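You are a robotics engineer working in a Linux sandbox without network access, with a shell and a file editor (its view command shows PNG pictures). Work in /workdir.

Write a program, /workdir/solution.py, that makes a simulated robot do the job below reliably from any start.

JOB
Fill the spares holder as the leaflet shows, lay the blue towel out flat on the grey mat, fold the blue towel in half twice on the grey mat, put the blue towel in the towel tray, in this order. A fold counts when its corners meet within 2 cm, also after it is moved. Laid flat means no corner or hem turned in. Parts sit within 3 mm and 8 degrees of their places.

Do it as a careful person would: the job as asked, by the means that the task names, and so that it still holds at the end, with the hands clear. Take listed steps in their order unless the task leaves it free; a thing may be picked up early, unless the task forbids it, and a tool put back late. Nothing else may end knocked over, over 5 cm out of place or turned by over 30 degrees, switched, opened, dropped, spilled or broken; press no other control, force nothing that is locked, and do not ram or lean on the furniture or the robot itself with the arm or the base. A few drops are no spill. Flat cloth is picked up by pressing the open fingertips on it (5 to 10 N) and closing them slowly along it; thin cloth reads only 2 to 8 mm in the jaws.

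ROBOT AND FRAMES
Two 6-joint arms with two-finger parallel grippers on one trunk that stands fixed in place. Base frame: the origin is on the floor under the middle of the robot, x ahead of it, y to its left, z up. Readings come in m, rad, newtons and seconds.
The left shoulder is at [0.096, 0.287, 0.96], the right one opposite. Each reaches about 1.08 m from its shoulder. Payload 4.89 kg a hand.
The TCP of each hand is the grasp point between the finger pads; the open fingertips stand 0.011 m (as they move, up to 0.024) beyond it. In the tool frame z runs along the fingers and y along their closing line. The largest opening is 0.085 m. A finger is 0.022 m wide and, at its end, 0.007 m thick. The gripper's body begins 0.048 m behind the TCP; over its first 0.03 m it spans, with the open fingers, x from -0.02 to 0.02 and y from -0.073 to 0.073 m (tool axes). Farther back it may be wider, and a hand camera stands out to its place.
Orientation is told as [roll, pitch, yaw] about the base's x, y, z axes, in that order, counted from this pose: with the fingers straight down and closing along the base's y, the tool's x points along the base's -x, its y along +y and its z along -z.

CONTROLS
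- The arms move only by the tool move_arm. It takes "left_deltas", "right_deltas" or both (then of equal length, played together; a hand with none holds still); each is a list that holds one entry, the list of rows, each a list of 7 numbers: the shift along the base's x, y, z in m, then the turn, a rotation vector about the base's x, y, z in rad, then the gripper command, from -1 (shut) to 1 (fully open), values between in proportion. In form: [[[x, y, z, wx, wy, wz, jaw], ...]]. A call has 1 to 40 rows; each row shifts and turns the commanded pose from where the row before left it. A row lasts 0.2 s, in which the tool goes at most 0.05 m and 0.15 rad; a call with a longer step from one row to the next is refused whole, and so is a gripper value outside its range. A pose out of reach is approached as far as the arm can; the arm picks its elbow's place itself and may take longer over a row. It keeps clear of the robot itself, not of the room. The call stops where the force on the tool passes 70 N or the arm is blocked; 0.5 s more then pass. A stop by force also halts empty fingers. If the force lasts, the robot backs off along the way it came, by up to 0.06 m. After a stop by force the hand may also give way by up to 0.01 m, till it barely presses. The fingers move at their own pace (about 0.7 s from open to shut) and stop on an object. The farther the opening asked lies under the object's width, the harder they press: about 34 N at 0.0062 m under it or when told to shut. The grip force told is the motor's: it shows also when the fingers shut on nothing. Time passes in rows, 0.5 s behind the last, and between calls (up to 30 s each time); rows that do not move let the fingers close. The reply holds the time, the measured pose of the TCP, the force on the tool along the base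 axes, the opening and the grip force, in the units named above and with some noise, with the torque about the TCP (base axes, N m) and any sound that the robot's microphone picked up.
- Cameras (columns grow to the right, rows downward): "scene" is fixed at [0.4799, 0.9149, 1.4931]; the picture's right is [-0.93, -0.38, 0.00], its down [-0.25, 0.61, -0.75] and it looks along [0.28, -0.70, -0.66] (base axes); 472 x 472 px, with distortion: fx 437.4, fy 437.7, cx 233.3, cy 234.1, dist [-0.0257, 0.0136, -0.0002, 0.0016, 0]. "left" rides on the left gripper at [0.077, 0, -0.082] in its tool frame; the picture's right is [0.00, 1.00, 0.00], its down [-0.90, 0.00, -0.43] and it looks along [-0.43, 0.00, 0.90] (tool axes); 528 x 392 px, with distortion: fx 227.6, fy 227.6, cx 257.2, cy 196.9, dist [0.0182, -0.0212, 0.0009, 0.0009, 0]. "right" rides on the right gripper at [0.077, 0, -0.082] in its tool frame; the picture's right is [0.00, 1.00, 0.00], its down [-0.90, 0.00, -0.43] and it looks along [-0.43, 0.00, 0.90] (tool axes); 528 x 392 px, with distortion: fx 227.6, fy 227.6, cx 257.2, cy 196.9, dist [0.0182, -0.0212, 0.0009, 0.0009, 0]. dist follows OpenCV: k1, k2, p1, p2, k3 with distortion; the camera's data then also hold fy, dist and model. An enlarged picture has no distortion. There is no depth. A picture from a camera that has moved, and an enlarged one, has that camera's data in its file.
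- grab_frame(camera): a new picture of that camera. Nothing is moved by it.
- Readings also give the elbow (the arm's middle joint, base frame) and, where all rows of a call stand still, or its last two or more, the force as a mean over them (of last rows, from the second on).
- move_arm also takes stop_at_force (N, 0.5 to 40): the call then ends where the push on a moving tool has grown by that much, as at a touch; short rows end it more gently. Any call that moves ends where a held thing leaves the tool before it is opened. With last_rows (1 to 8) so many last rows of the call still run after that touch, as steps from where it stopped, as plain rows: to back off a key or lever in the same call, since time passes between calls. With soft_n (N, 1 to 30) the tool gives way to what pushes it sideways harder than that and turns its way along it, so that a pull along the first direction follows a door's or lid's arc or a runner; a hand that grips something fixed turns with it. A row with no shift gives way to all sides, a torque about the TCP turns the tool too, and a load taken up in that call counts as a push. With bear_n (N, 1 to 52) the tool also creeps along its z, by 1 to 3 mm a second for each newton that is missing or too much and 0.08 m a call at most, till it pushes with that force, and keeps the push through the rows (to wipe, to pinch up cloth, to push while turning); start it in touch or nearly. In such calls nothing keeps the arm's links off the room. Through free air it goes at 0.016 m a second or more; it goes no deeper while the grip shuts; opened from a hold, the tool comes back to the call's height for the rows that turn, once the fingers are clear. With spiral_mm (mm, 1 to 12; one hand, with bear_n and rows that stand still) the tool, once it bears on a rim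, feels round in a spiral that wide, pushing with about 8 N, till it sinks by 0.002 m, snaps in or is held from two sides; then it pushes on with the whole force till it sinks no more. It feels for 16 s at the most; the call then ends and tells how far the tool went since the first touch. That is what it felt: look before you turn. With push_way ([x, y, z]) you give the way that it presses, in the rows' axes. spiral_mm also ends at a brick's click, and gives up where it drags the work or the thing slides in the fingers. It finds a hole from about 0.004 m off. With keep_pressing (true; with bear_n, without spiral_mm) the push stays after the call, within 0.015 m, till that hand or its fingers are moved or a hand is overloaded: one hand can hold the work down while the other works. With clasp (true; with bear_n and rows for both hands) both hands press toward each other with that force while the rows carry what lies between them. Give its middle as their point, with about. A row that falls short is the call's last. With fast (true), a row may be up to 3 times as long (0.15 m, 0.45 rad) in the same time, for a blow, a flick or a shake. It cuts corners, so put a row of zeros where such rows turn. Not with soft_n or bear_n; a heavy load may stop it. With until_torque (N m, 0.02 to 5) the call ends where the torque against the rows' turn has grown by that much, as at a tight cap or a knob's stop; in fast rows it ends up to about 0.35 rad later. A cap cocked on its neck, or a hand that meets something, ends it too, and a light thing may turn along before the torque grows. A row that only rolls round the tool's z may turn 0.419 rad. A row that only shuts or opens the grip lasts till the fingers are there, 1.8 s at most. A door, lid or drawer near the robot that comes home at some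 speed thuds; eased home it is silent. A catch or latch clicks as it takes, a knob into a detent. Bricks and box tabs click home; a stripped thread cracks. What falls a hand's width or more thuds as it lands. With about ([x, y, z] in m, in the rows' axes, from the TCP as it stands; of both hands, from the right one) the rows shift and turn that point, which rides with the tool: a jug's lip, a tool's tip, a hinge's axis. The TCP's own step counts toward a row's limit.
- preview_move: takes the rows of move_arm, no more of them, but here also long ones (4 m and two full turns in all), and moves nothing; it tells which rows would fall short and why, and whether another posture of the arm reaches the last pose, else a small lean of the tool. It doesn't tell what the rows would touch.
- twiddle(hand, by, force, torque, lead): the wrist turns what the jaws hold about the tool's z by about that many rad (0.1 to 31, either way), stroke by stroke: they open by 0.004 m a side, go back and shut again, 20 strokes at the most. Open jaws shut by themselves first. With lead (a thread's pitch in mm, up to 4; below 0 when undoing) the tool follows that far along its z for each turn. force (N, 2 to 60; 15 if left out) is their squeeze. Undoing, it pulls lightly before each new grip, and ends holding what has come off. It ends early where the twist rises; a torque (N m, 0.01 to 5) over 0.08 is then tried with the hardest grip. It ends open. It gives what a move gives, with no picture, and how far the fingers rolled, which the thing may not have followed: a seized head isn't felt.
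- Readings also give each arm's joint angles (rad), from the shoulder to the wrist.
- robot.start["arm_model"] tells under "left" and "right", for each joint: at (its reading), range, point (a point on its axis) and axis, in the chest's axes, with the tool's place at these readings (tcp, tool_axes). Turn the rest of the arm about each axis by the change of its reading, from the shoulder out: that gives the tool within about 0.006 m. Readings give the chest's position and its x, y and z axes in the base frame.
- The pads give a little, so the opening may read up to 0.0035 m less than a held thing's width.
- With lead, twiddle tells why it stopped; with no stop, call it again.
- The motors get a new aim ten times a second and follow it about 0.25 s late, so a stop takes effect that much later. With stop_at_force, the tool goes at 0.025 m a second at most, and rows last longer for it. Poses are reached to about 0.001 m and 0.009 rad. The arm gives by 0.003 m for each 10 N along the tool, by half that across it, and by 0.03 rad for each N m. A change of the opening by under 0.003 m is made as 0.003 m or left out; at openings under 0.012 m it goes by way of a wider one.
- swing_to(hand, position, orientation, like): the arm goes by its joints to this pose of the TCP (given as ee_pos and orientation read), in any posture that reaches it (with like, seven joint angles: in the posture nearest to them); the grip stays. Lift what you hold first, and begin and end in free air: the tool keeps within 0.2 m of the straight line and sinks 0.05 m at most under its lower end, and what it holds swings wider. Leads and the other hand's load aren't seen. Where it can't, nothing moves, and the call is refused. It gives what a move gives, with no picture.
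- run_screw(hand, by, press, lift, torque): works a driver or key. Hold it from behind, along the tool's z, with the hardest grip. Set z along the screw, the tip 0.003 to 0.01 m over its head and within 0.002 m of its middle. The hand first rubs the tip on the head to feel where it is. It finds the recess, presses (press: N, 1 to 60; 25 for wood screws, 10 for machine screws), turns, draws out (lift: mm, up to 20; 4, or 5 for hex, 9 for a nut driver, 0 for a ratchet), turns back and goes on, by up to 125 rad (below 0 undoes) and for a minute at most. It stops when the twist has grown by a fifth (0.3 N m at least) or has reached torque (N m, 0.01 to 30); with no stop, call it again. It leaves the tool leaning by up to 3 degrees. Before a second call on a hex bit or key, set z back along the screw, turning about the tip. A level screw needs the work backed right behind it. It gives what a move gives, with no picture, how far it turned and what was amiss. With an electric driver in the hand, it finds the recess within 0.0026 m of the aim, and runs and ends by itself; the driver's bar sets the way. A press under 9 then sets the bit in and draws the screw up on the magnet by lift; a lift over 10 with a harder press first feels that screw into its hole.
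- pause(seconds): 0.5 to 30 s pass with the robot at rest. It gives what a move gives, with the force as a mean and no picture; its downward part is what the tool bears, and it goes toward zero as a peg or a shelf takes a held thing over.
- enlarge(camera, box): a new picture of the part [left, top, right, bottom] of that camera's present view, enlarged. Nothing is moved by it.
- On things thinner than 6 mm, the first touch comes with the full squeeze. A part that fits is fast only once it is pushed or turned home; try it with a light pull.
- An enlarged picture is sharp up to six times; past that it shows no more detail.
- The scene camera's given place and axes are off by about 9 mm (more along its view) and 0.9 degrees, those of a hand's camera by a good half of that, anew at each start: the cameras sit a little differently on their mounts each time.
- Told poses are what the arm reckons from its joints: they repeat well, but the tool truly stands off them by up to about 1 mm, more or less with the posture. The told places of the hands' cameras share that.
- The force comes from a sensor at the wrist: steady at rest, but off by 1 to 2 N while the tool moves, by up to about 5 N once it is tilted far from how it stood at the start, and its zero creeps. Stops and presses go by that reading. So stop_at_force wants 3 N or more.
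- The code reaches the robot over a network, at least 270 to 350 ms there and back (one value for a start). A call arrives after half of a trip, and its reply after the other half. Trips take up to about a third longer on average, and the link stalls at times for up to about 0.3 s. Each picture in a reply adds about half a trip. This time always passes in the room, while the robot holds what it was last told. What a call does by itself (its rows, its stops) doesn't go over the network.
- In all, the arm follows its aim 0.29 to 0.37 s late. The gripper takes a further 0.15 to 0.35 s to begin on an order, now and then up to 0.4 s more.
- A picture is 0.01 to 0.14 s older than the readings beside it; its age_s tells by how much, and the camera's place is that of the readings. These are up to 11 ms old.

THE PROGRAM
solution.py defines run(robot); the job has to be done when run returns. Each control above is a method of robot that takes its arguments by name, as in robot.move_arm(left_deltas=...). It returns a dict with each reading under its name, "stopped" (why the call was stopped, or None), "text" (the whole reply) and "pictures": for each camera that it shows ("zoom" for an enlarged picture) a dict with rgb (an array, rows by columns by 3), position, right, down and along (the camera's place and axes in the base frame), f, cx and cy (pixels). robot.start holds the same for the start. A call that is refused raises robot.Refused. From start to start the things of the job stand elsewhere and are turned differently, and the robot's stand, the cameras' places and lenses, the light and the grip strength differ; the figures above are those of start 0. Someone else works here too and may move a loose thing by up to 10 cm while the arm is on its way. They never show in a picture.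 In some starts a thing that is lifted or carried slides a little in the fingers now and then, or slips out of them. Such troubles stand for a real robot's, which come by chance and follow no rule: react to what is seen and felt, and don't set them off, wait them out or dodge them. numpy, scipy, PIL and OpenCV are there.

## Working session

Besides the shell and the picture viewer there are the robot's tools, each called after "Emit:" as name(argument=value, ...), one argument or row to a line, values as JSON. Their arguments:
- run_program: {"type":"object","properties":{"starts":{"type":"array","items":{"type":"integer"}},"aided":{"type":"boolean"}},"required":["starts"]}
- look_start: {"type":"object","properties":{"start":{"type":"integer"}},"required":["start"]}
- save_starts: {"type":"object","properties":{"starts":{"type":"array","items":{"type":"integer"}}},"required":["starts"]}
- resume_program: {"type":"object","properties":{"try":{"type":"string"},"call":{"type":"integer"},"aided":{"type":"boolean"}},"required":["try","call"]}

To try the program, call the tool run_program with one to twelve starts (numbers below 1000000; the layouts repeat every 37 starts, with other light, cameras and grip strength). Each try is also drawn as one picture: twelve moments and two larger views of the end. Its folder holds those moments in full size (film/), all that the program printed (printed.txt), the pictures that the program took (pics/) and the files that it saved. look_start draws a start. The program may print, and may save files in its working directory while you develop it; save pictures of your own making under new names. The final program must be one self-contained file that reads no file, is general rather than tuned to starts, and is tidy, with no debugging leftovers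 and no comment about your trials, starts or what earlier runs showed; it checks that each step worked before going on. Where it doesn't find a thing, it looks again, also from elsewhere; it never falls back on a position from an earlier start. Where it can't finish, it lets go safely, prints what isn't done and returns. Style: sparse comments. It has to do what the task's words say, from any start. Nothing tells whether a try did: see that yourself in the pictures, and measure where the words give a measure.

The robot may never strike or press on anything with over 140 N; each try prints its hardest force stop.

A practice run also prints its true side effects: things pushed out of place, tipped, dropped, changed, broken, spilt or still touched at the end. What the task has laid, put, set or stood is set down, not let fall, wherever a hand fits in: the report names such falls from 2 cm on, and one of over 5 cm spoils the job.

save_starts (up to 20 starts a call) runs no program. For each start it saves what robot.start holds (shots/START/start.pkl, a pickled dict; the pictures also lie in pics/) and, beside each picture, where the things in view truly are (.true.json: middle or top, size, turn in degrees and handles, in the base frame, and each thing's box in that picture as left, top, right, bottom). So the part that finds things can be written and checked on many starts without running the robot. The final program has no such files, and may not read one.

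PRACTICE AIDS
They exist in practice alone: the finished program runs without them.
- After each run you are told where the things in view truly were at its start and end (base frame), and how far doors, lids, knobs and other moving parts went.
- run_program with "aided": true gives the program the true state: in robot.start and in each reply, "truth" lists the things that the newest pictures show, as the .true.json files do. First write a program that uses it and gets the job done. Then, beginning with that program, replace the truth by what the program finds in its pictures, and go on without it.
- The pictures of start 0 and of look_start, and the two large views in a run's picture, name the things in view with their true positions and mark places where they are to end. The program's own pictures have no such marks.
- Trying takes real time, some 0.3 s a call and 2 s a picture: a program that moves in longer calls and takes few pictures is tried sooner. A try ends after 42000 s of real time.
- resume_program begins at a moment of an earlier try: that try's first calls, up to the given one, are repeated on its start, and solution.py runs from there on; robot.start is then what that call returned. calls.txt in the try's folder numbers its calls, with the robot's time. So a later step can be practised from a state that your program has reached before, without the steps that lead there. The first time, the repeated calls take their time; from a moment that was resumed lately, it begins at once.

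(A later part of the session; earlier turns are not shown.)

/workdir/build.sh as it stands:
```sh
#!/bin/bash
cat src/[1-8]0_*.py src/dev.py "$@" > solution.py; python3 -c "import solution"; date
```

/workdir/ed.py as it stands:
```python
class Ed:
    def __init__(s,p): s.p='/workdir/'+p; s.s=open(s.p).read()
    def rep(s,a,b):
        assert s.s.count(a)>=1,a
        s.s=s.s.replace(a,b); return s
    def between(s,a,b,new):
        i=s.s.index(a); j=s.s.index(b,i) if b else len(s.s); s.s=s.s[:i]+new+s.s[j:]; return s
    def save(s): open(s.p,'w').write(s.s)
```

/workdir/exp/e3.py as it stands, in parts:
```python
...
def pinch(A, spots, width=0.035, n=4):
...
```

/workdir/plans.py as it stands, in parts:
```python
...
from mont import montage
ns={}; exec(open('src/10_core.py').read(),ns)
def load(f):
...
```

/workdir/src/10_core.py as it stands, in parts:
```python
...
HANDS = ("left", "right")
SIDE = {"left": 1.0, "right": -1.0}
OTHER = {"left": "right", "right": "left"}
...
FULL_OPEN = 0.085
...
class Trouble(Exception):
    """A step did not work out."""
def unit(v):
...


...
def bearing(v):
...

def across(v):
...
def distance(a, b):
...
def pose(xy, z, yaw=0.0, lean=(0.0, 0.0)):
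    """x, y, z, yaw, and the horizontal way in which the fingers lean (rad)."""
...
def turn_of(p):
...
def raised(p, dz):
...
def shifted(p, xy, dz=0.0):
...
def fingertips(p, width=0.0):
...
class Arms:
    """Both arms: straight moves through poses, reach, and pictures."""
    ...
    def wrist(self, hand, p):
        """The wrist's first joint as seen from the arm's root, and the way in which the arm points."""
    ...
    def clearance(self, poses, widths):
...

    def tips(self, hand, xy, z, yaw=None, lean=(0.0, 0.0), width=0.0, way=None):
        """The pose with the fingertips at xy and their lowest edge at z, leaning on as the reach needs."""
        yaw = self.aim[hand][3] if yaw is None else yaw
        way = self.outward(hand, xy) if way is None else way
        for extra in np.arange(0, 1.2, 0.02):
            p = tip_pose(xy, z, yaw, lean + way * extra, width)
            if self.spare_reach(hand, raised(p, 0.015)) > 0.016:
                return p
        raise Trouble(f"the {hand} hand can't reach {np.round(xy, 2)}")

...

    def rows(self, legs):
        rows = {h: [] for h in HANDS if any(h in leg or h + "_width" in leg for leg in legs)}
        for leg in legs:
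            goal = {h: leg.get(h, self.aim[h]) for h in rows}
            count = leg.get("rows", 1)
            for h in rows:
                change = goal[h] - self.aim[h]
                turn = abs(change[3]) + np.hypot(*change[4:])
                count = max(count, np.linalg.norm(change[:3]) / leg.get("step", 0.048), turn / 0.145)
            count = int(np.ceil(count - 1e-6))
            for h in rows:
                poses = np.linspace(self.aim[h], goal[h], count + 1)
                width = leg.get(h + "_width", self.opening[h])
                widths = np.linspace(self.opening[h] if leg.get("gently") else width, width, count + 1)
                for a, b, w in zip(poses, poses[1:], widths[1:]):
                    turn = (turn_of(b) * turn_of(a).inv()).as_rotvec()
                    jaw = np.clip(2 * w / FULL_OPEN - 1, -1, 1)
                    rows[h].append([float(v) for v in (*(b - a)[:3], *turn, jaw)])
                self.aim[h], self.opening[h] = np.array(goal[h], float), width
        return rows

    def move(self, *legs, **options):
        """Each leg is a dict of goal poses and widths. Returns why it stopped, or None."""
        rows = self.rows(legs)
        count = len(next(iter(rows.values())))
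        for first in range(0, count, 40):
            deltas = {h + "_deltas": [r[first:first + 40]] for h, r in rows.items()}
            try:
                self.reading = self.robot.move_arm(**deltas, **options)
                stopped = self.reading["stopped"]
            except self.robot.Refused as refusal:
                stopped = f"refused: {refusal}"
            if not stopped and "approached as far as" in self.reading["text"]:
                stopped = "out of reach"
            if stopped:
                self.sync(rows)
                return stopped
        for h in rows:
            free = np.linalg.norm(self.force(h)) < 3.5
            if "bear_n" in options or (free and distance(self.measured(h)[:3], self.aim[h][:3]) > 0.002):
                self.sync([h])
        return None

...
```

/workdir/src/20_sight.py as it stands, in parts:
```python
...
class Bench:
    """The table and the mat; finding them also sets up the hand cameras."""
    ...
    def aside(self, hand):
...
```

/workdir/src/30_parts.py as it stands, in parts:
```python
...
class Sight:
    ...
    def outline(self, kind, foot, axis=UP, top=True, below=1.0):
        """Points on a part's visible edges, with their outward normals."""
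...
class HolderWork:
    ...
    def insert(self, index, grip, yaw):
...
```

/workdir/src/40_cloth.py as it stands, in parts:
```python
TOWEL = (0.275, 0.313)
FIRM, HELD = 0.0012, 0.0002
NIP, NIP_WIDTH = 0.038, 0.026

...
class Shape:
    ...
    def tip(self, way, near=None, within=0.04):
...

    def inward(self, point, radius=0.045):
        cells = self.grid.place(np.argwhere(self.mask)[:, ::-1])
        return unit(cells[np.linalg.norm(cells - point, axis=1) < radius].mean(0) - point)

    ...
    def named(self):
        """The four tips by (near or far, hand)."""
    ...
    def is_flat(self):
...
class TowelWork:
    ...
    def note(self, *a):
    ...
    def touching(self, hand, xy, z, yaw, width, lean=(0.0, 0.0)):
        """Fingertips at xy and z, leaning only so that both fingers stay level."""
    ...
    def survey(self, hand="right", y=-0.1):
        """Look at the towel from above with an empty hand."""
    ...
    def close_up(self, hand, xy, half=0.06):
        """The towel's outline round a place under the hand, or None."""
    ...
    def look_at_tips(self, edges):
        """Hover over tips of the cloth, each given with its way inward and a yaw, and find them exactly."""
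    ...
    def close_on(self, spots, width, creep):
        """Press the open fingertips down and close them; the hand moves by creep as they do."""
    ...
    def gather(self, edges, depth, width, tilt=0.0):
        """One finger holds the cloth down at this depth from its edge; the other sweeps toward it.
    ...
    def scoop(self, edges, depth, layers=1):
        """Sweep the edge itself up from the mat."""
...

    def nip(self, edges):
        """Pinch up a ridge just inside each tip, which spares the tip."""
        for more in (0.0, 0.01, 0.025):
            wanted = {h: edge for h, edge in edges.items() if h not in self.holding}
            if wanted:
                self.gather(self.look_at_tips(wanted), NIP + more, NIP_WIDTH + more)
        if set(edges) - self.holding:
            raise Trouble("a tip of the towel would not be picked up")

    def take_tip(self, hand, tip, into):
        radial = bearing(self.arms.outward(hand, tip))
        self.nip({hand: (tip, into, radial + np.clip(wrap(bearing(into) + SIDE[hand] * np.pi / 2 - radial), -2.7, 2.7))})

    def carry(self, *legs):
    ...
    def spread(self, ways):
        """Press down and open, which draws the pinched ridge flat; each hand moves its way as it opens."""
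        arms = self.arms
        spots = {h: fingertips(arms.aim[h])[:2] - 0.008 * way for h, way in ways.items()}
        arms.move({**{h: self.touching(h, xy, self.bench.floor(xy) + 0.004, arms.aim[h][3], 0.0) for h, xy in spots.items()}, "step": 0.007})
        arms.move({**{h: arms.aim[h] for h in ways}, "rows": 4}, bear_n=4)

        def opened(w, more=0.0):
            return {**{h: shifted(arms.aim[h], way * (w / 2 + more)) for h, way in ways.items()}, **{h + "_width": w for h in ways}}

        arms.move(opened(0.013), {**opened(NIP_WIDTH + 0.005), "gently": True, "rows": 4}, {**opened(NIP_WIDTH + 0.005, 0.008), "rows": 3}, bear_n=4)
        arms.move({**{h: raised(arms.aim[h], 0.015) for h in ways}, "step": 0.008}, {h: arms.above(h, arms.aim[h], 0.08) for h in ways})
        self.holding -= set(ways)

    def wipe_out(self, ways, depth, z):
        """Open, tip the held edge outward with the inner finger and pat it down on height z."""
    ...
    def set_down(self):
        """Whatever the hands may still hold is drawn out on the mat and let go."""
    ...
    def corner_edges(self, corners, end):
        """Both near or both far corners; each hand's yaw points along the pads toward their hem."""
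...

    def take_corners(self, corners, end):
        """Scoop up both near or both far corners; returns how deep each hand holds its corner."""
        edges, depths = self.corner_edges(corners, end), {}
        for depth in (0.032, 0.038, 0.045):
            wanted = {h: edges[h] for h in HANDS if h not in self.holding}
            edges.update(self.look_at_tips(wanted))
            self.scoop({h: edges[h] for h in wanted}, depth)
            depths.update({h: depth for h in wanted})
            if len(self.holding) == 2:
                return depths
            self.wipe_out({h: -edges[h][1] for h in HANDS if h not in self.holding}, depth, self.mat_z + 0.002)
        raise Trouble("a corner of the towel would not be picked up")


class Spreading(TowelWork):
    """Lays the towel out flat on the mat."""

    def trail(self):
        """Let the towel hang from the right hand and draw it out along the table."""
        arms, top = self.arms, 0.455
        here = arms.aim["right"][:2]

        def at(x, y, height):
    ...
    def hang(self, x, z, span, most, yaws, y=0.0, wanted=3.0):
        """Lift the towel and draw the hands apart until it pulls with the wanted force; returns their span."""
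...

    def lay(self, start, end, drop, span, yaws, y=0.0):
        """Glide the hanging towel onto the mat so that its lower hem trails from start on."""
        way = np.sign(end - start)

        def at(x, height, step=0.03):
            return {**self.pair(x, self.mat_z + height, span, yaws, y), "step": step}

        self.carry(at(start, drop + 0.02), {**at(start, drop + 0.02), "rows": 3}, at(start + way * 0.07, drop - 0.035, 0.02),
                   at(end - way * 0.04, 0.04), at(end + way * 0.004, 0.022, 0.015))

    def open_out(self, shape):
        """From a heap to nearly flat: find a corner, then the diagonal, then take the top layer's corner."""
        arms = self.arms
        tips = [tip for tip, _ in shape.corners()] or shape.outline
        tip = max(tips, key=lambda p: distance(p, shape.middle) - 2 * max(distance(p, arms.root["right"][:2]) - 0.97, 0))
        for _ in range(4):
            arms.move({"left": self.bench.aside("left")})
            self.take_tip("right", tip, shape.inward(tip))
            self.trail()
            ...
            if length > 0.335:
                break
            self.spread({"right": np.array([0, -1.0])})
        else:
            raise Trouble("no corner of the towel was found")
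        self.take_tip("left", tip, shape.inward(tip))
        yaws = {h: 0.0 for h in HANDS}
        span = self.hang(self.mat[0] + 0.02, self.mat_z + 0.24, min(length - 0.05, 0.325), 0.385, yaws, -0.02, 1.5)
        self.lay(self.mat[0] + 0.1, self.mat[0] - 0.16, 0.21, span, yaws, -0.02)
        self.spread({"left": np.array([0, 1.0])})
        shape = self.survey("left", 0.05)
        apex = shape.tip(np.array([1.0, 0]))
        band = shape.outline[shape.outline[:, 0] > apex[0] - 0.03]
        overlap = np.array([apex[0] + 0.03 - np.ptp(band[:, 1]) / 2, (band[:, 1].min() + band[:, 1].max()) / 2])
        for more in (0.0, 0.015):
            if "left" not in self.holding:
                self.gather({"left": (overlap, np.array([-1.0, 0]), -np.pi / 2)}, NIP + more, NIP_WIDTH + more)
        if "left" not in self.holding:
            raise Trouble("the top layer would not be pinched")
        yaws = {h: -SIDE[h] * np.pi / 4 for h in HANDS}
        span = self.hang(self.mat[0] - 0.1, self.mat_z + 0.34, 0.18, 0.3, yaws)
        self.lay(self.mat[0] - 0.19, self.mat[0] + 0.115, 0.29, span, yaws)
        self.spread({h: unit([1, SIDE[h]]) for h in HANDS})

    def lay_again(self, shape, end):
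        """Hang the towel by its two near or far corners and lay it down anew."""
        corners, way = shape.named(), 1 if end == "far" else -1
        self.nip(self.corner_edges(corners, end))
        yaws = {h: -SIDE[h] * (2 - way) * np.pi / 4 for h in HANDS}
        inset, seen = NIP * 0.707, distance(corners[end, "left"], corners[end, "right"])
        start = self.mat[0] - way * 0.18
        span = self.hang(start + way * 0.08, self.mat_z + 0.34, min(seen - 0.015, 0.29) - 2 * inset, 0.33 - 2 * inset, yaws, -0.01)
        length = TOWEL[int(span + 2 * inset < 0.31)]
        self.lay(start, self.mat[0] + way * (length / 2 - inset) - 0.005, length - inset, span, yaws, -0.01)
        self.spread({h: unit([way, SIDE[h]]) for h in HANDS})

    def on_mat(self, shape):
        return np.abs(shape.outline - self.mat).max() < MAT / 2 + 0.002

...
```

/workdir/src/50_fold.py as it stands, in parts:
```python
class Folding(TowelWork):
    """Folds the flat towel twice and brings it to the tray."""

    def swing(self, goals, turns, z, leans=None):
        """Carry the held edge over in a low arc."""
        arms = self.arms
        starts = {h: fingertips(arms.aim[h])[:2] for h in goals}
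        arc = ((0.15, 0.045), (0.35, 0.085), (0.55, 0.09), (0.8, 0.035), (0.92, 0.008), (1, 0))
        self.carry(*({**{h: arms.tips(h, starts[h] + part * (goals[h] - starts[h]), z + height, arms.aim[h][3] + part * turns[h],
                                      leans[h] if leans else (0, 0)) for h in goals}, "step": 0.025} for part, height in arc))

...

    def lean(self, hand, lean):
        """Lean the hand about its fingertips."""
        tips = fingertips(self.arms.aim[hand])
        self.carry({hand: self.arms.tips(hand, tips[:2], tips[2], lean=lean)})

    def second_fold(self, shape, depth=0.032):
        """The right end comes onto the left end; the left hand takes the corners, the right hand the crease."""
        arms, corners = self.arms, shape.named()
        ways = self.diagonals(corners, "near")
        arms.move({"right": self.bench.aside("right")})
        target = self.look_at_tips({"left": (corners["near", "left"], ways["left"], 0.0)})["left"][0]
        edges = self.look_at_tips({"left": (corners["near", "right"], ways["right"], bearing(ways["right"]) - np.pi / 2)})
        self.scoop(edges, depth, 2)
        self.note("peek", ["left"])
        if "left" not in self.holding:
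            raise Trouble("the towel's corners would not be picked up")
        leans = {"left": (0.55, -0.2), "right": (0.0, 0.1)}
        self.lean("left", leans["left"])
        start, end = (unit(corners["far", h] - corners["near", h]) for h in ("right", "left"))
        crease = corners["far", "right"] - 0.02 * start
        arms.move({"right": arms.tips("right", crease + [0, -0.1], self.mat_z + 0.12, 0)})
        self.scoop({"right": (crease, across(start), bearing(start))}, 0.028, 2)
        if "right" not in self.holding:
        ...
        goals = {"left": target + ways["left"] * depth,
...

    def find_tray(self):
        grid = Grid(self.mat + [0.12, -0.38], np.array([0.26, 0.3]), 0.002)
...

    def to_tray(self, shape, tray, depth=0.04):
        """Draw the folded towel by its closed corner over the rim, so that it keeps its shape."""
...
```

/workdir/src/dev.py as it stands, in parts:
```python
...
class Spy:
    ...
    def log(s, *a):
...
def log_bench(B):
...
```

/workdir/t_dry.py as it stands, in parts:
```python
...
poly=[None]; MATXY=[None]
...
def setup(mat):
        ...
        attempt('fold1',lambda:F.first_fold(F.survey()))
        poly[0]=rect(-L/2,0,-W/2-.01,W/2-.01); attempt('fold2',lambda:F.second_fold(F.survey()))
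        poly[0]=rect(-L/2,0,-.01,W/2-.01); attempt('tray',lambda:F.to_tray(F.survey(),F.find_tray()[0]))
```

```bash
cd /workdir && cp -r src /workdir/src_v2 && python3 - <<'E'
from ed import Ed
e=Ed('src/10_core.py')
e.between('    def rows(self, legs):','    def move(self', '''    def rows(self, legs):
        """The rows for these legs; refuses those that would bring the arms against each other."""
        rows = {h: [] for h in HANDS if any(h in leg or h + "_width" in leg for leg in legs)}
        aim, opening = dict(self.aim), dict(self.opening)
        least = min(self.clearance(aim, opening) - 0.002, 0.0)
        for leg in legs:
            goal = {h: leg.get(h, aim[h]) for h in HANDS}
            width = {h: leg.get(h + "_width", opening[h]) for h in HANDS}
            count = leg.get("rows", 1)
            for h in rows:
                change = goal[h] - aim[h]
                turn = abs(change[3]) + np.hypot(*change[4:])
                count = max(count, np.linalg.norm(change[:3]) / leg.get("step", 0.048), turn / 0.145)
            for left in range(int(np.ceil(count - 1e-6)), 0, -1):
                for h in rows:
                    step = (goal[h] - aim[h]) / left
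                    turn = (turn_of(aim[h] + step) * turn_of(aim[h]).inv()).as_rotvec()
                    aim[h] = aim[h] + step
                    opening[h] = opening[h] + (width[h] - opening[h]) / left if leg.get("gently") else width[h]
                    rows[h].append([float(v) for v in (*step[:3], *turn, np.clip(2 * opening[h] / FULL_OPEN - 1, -1, 1))])
                if self.clearance(aim, opening) < least:
                    raise Trouble("the hands would get in each other's way")
        self.aim, self.opening = aim, opening
        return rows

''').rep('''    def tips(self, hand''','''    def roll_limit(self, hand, xy, yaw):
        """The yaw next to the wanted one that the wrist can take at xy."""
        ahead = bearing(self.wrist(hand, pose(xy, 1.0))[1])
        return float(np.clip(yaw, ahead - 2.95, ahead + 2.95))

    def tips(self, hand''').save()

e=Ed('src/40_cloth.py')
e.rep('NIP, NIP_WIDTH = 0.038, 0.026','PINCH = 0.036')
e.rep('''    def inward(self''','''    def nearest(self, point):
        return self.outline[np.argmin(np.linalg.norm(self.outline - point, axis=1))]

    def inward(self''')
e.between('    def nip(self, edges):','    def take_tip(','''    def nip(self, edges):
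        """Pinch up a ridge just inside each tip, which spares the tip."""
        for width in (PINCH - 0.004, PINCH + 0.006, PINCH + 0.015):
            wanted = {h: edge for h, edge in edges.items() if h not in self.holding}
            if wanted:
                self.gather(self.look_at_tips(wanted), width + 0.012, width)
        if set(edges) - self.holding:
            raise Trouble("a tip of the towel would not be picked up")

''')
e.rep('opened(NIP_WIDTH + 0.005)','opened(PINCH + 0.003)').rep('opened(NIP_WIDTH + 0.005, 0.008)','opened(PINCH + 0.003, 0.008)')
e.between('    def take_corners(','class Spreading','''    def lay(self, goals, way, run, drop, leans=None, low=0.022):
        """Glide the hanging towel this way onto the mat, its lower hem trailing, till the fingertips are at their goals."""
        def at(back, height, step=0.03):
            return {**{h: self.arms.tips(h, xy - way * back, self.mat_z + height, lean=leans[h] if leans else (0, 0)) for h, xy in goals.items()}, "step": step}

        self.carry(at(run, drop + 0.02), {**at(run, drop + 0.02), "rows": 3}, at(run - 0.07, drop - 0.035, 0.02),
                   at(0.04, low + 0.018), at(0, low, 0.015))


''')
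e.between('    def lay(self, start, end','    def open_out','''    def lay_along(self, start, end, drop, span, y=0.0):
        goals = {h: self.mat + [end, y + SIDE[h] * span / 2] for h in HANDS}
        self.lay(goals, np.array([np.sign(end - start), 0]), abs(end - start), drop)

''')
e.rep('self.lay(self.mat[0] + 0.1, self.mat[0] - 0.16, 0.21, span, yaws, -0.02)','self.lay_along(0.1, -0.164, 0.21, span, -0.02)')
e.rep('self.lay(self.mat[0] - 0.19, self.mat[0] + 0.115, 0.29, span, yaws)','self.lay_along(-0.19, 0.119, 0.29, span)')
e.rep('for more in (0.0, 0.015):','for width in (PINCH + 0.005, PINCH + 0.015):').rep('-np.pi / 2)}, NIP + more, NIP_WIDTH + more)','-np.pi / 2)}, width + 0.012, width)')
e.between('    def lay_again(','    def on_mat','''    def take_hem(self, corners, end):
        """Pinch a ridge across the near or far hem next to each of its corners."""
        edges = {h: (tip, way, 0.0) for h, (tip, way, _) in self.corner_edges(corners, end).items()}
        for width in (PINCH, PINCH + 0.01):
            edges.update(self.look_at_tips({h: edges[h] for h in HANDS if h not in self.holding}))
            hem = unit(edges["left"][0] - edges["right"][0])
            inward = across(hem) * (1 if end == "far" else -1)
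            self.gather({h: (tip + 0.013 * inward, -SIDE[h] * hem, bearing(hem) - np.pi / 2) for h, (tip, _, _) in edges.items() if h not in self.holding},
                        width + 0.009, width)
            if len(self.holding) == 2:
                return
        raise Trouble("a corner of the towel would not be picked up")

    def lay_again(self, shape, end):
        """Hang the towel by its near or far hem and lay it down anew."""
        corners, way = shape.named(), 1 if end == "far" else -1
        self.take_hem(corners, end)
        inset, seen = PINCH + 0.009, distance(corners[end, "left"], corners[end, "right"])
        start = -way * 0.17
        span = self.hang(self.mat[0] + start + way * 0.08, self.mat_z + 0.35, min(seen - 0.012, 0.29) - 2 * inset, 0.335 - 2 * inset, {h: 0.0 for h in HANDS}, -0.01)
        length = TOWEL[int(span + 2 * inset < 0.302)]
        self.lay_along(start, way * (length / 2 - 0.013) - 0.01, length - 0.015, span, -0.01)
        self.spread({h: np.array([0, SIDE[h]]) for h in HANDS})

''')
e.save()
e=Ed('src/50_fold.py')
e.between('    def swing(','    def lean(','''    def pinch(self, grips):
        """Pinch up a ridge at each place, along its yaw."""
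        for width in (PINCH + 0.006, PINCH + 0.016):
            spots = {h: self.touching(h, xy, self.mat_z, yaw, width) for h, (xy, yaw) in grips.items() if h not in self.holding}
            if spots:
                self.close_on(spots, width, {h: np.zeros(2) for h in spots})
        if set(grips) - self.holding:
            raise Trouble("the towel would not be pinched")

    def first_fold(self, shape):
        """Lift the towel by its middle line, so that the halves fall together, and lay it down."""
        arms, corners = self.arms, shape.named()
        ends = {h: (corners["near", h] + corners["far", h]) / 2 for h in HANDS}
        line = unit(ends["left"] - ends["right"])
        grips = {h: (xy + line * (line @ (shape.nearest(xy) - xy) - SIDE[h] * 0.014), bearing(-SIDE[h] * line)) for h, xy in ends.items()}
        arms.move({h: arms.tips(h, xy, self.mat_z + 0.12, yaw) for h, (xy, yaw) in grips.items()})
        self.pinch(grips)
        self.note("peek", HANDS)
        span = distance(grips["left"][0], grips["right"][0]) + 0.004
        drop = distance(corners["near", "left"], corners["far", "left"]) / 2 - 0.015
        self.carry({**{h: arms.tips(h, xy + SIDE[h] * line * 0.002, self.mat_z + drop + 0.02) for h, (xy, _) in grips.items()}, "step": 0.025},
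                   {h: arms.tips(h, self.mat + [-0.1, SIDE[h] * span / 2], self.mat_z + drop + 0.02, -SIDE[h] * np.pi / 2) for h in HANDS})
        self.note("peek", HANDS)
        self.lay({h: self.mat + [-0.015, SIDE[h] * span / 2] for h in HANDS}, np.array([1.0, 0]), 0.2, drop, low=0.006)
        self.wipe_out({h: np.array([1.0, 0]) for h in HANDS}, 0.016, self.mat_z + 0.003)

''')
e.between('    def second_fold(','    def find_tray','''    def second_fold(self, shape, depth=0.034, offset=0.008):
        """As the first; one hand scoops both hems up in their middle, the other pinches the crease."""
        arms, corners = self.arms, shape.named()
        far = "left" if self.mat[1] > 0 else "right"
        near = OTHER[far]
        hem = unit(corners["near", "left"] - corners["near", "right"])
        line = -across(hem)
        middles = {end: (corners[end, "left"] + corners[end, "right"]) / 2 for end in ("near", "far")}
        middles = {end: xy + line * (line @ (shape.nearest(xy) - xy)) for end, xy in middles.items()}
        edge, crease = middles["near"] + offset * hem, middles["far"] - 0.012 * line
        yaws = {near: bearing(line) - SIDE[near] * np.pi / 2, far: arms.roll_limit(far, crease, bearing(line) - SIDE[far] * np.pi)}
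        arms.move({far: self.bench.aside(far)}, {near: arms.tips(near, edge, self.mat_z + 0.12, yaws[near])})
        self.scoop({near: (edge, line, yaws[near])}, depth, 2)
        self.note("peek", [near])
        if arms.width(near) < HELD:
            raise Trouble("the towel's hems would not be picked up")
        self.holding.add(near)
        leans = {near: (0.7, 0.0), far: (0.0, 0.0)}
        self.lean(near, leans[near])
        arms.move({far: arms.tips(far, crease + [0, SIDE[far] * 0.12], self.mat_z + 0.16, yaws[far])}, {far: arms.tips(far, crease, self.mat_z + 0.08)})
        self.pinch({far: (crease, yaws[far])})
        self.note("peek", HANDS)
        drop = distance(corners["near", "left"], corners["near", "right"]) / 2 - 0.005
        span = line @ (crease - edge) - depth + 0.003
        x = {near: self.mat[0] - 0.12, far: self.mat[0] - 0.12 + span}
        goals = {h: np.array([x[h], self.mat[1] - 0.08 + offset * (h == near)]) for h in HANDS}
        yaws = {near: -SIDE[near] * np.pi / 2, far: arms.roll_limit(far, goals[far], -SIDE[far] * np.pi)}
        self.carry({**{h: arms.tips(h, fingertips(arms.aim[h])[:2], self.mat_z + drop + 0.02, lean=leans[h]) for h in HANDS}, "step": 0.025},
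                   {h: arms.tips(h, goals[h] + [0, 0.12], self.mat_z + drop + 0.02, yaws[h], leans[h]) for h in HANDS})
        self.note("peek", HANDS)
        self.lay(goals, np.array([0, -1.0]), 0.2, drop, leans, 0.01)
        self.note("peek", HANDS)
        self.wipe_out({far: np.array([0, -1.0])}, 0.016, self.mat_z + 0.006)
        arms.move({far: shifted(arms.aim[far], (0, SIDE[far] * 0.12), 0.08)}, {far: self.bench.aside(far)})
        arms.move({near + "_width": 0.016}, {near: shifted(arms.aim[near], (-0.03, 0), 0.03), "step": 0.015}, {near: raised(arms.aim[near], 0.12)})
        self.holding.clear()

''')
e.save()
E
cat > exp/e19.py <<'E'
def folds(A, B, shape):
    F = Folding(A, B)
    F.first_fold(shape)
    shape = F.survey(); c = shape.named(); ref = [c['near', h] for h in HANDS]; F.note('result', 'fold1', ref)
    A.move({h: A.tips(h, c['near', h], B.mat_z + 0.11, 0) for h in HANDS} | {h + '_width': 0.07 for h in HANDS})
    for h in HANDS: F.close_up(h, c['near', h])
    F.second_fold(shape)
    shape = F.survey(); ref = [shape.named()['near', 'left']]; F.note('result', 'fold2', ref)
    A.move({'right': B.aside('right'), 'left': A.tips('left', ref[0], B.mat_z + 0.11, 0), 'left_width': 0.07}); F.close_up('left', ref[0])
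    tray, _ = F.find_tray()
    F.to_tray(shape, tray)
    F.find_tray(); F.note('result', 'tray', [tray])
def run(robot):
    robot = Spy(robot); A = Arms(robot); B = Bench(A); log_bench(B)
    S = Spreading(A, B)
    try:
        lays = 0
        for _ in range(6):
            try:
                shape = S.survey()
                if shape.share > 0.93 and (lays >= 2 or lays and shape.is_flat()): break
                if lays >= 3: raise RuntimeError
                if shape.share > 0.62: lays += 1; S.lay_again(shape, ('far', 'near')[lays % 2])
                else: S.open_out(shape)
            except Trouble as e: robot.log('# trouble', e); S.set_down()
        else: raise RuntimeError
        folds(A, B, shape)
    except (Trouble, RuntimeError) as e: print(e); robot.log('# trouble end', e)
E
sed -i "s/poly\[0\]=rect(-L\/2,0,-W\/2-.01,W\/2-.01); attempt('fold2'/poly[0]=rect(-L\/2,0,-W\/2,W\/2); attempt('fold2'/; s/poly\[0\]=rect(-L\/2,0,-.01,W\/2-.01)/poly[0]=rect(-L\/2,0,-.1,W\/2-.1)/" t_dry.py
./build.sh exp/e19.py && python3 t_dry.py 2>&1 | tail -60 | tr '\n' ';'
```

```text
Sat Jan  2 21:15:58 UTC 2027
(0.871, -0.1);open_out TROUBLE no corner of the towel was found;open_out ok;lay_again ok;lay_again ok;1.0052860877142025;flat ok;fold1 ok;fold2 ok;tray ok;lay_again ok;lay_again ok;0.9989195469067672;flat ok;fold1 ok;fold2 ok;tray ok;(0.871, 0.1);open_out TROUBLE no corner of the towel was found;open_out ok;lay_again ok;lay_again ok;1.0052860877142025;flat ok;fold1 ok;fold2 ok;tray ok;lay_again ok;lay_again ok;0.9989195469067672;flat ok;fold1 ok;fold2 ok;tray ok;(0.821, 0.0);open_out TROUBLE no corner of the towel was found;open_out TROUBLE the hands would get in each other's way;lay_again ok;lay_again ok;1.0052860877142025;flat ok;fold1 ok;fold2 ok;tray ok;lay_again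 ok;lay_again ok;0.9989195469067672;flat ok;fold1 ok;fold2 ok;tray ok;
```

```bash
cd /workdir && cat > /tmp/d.py <<'E'
import sys; sys.path.insert(0,'/workdir')
from t_dry import *
import traceback
A,B=setup((0.821,0.0)); S=Spreading(A,B)
poly[0]=[(0.0,0.0),(-0.15,-0.1),(-0.1,-0.42),(-0.02,-0.2)]
try: S.open_out(S.survey())
except Trouble: traceback.print_exc(); print(A.aim)
E
python3 /tmp/d.py 2>&1 | grep -v '\^' | tail -14 | cut -c1-200
```

```text
    try: S.open_out(S.survey())
  File "/workdir/solution.py", line 1278, in open_out
    span = self.hang(self.mat[0] - 0.1, self.mat_z + 0.34, 0.18, 0.3, yaws)
  File "/workdir/solution.py", line 1229, in hang
    self.carry({h: arms.above(h, arms.aim[h], 0.1) for h in HANDS}, self.pair(x, z, now, yaws, y))
  File "/workdir/solution.py", line 1122, in carry
    stopped = self.arms.move(*legs)
  File "/workdir/solution.py", line 199, in move
    rows = self.rows(legs)
  File "/workdir/solution.py", line 193, in rows
    raise Trouble("the hands would get in each other's way")
solution.Trouble: the hands would get in each other's way
{'left': array([ 0.6875    , -0.114     ,  0.78668261, -1.57079633,  0.        ,
        0.        ]), 'right': array([ 0.657 , -0.2125,  0.79  ,  0.    ,  0.    ,  0.    ])}
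```

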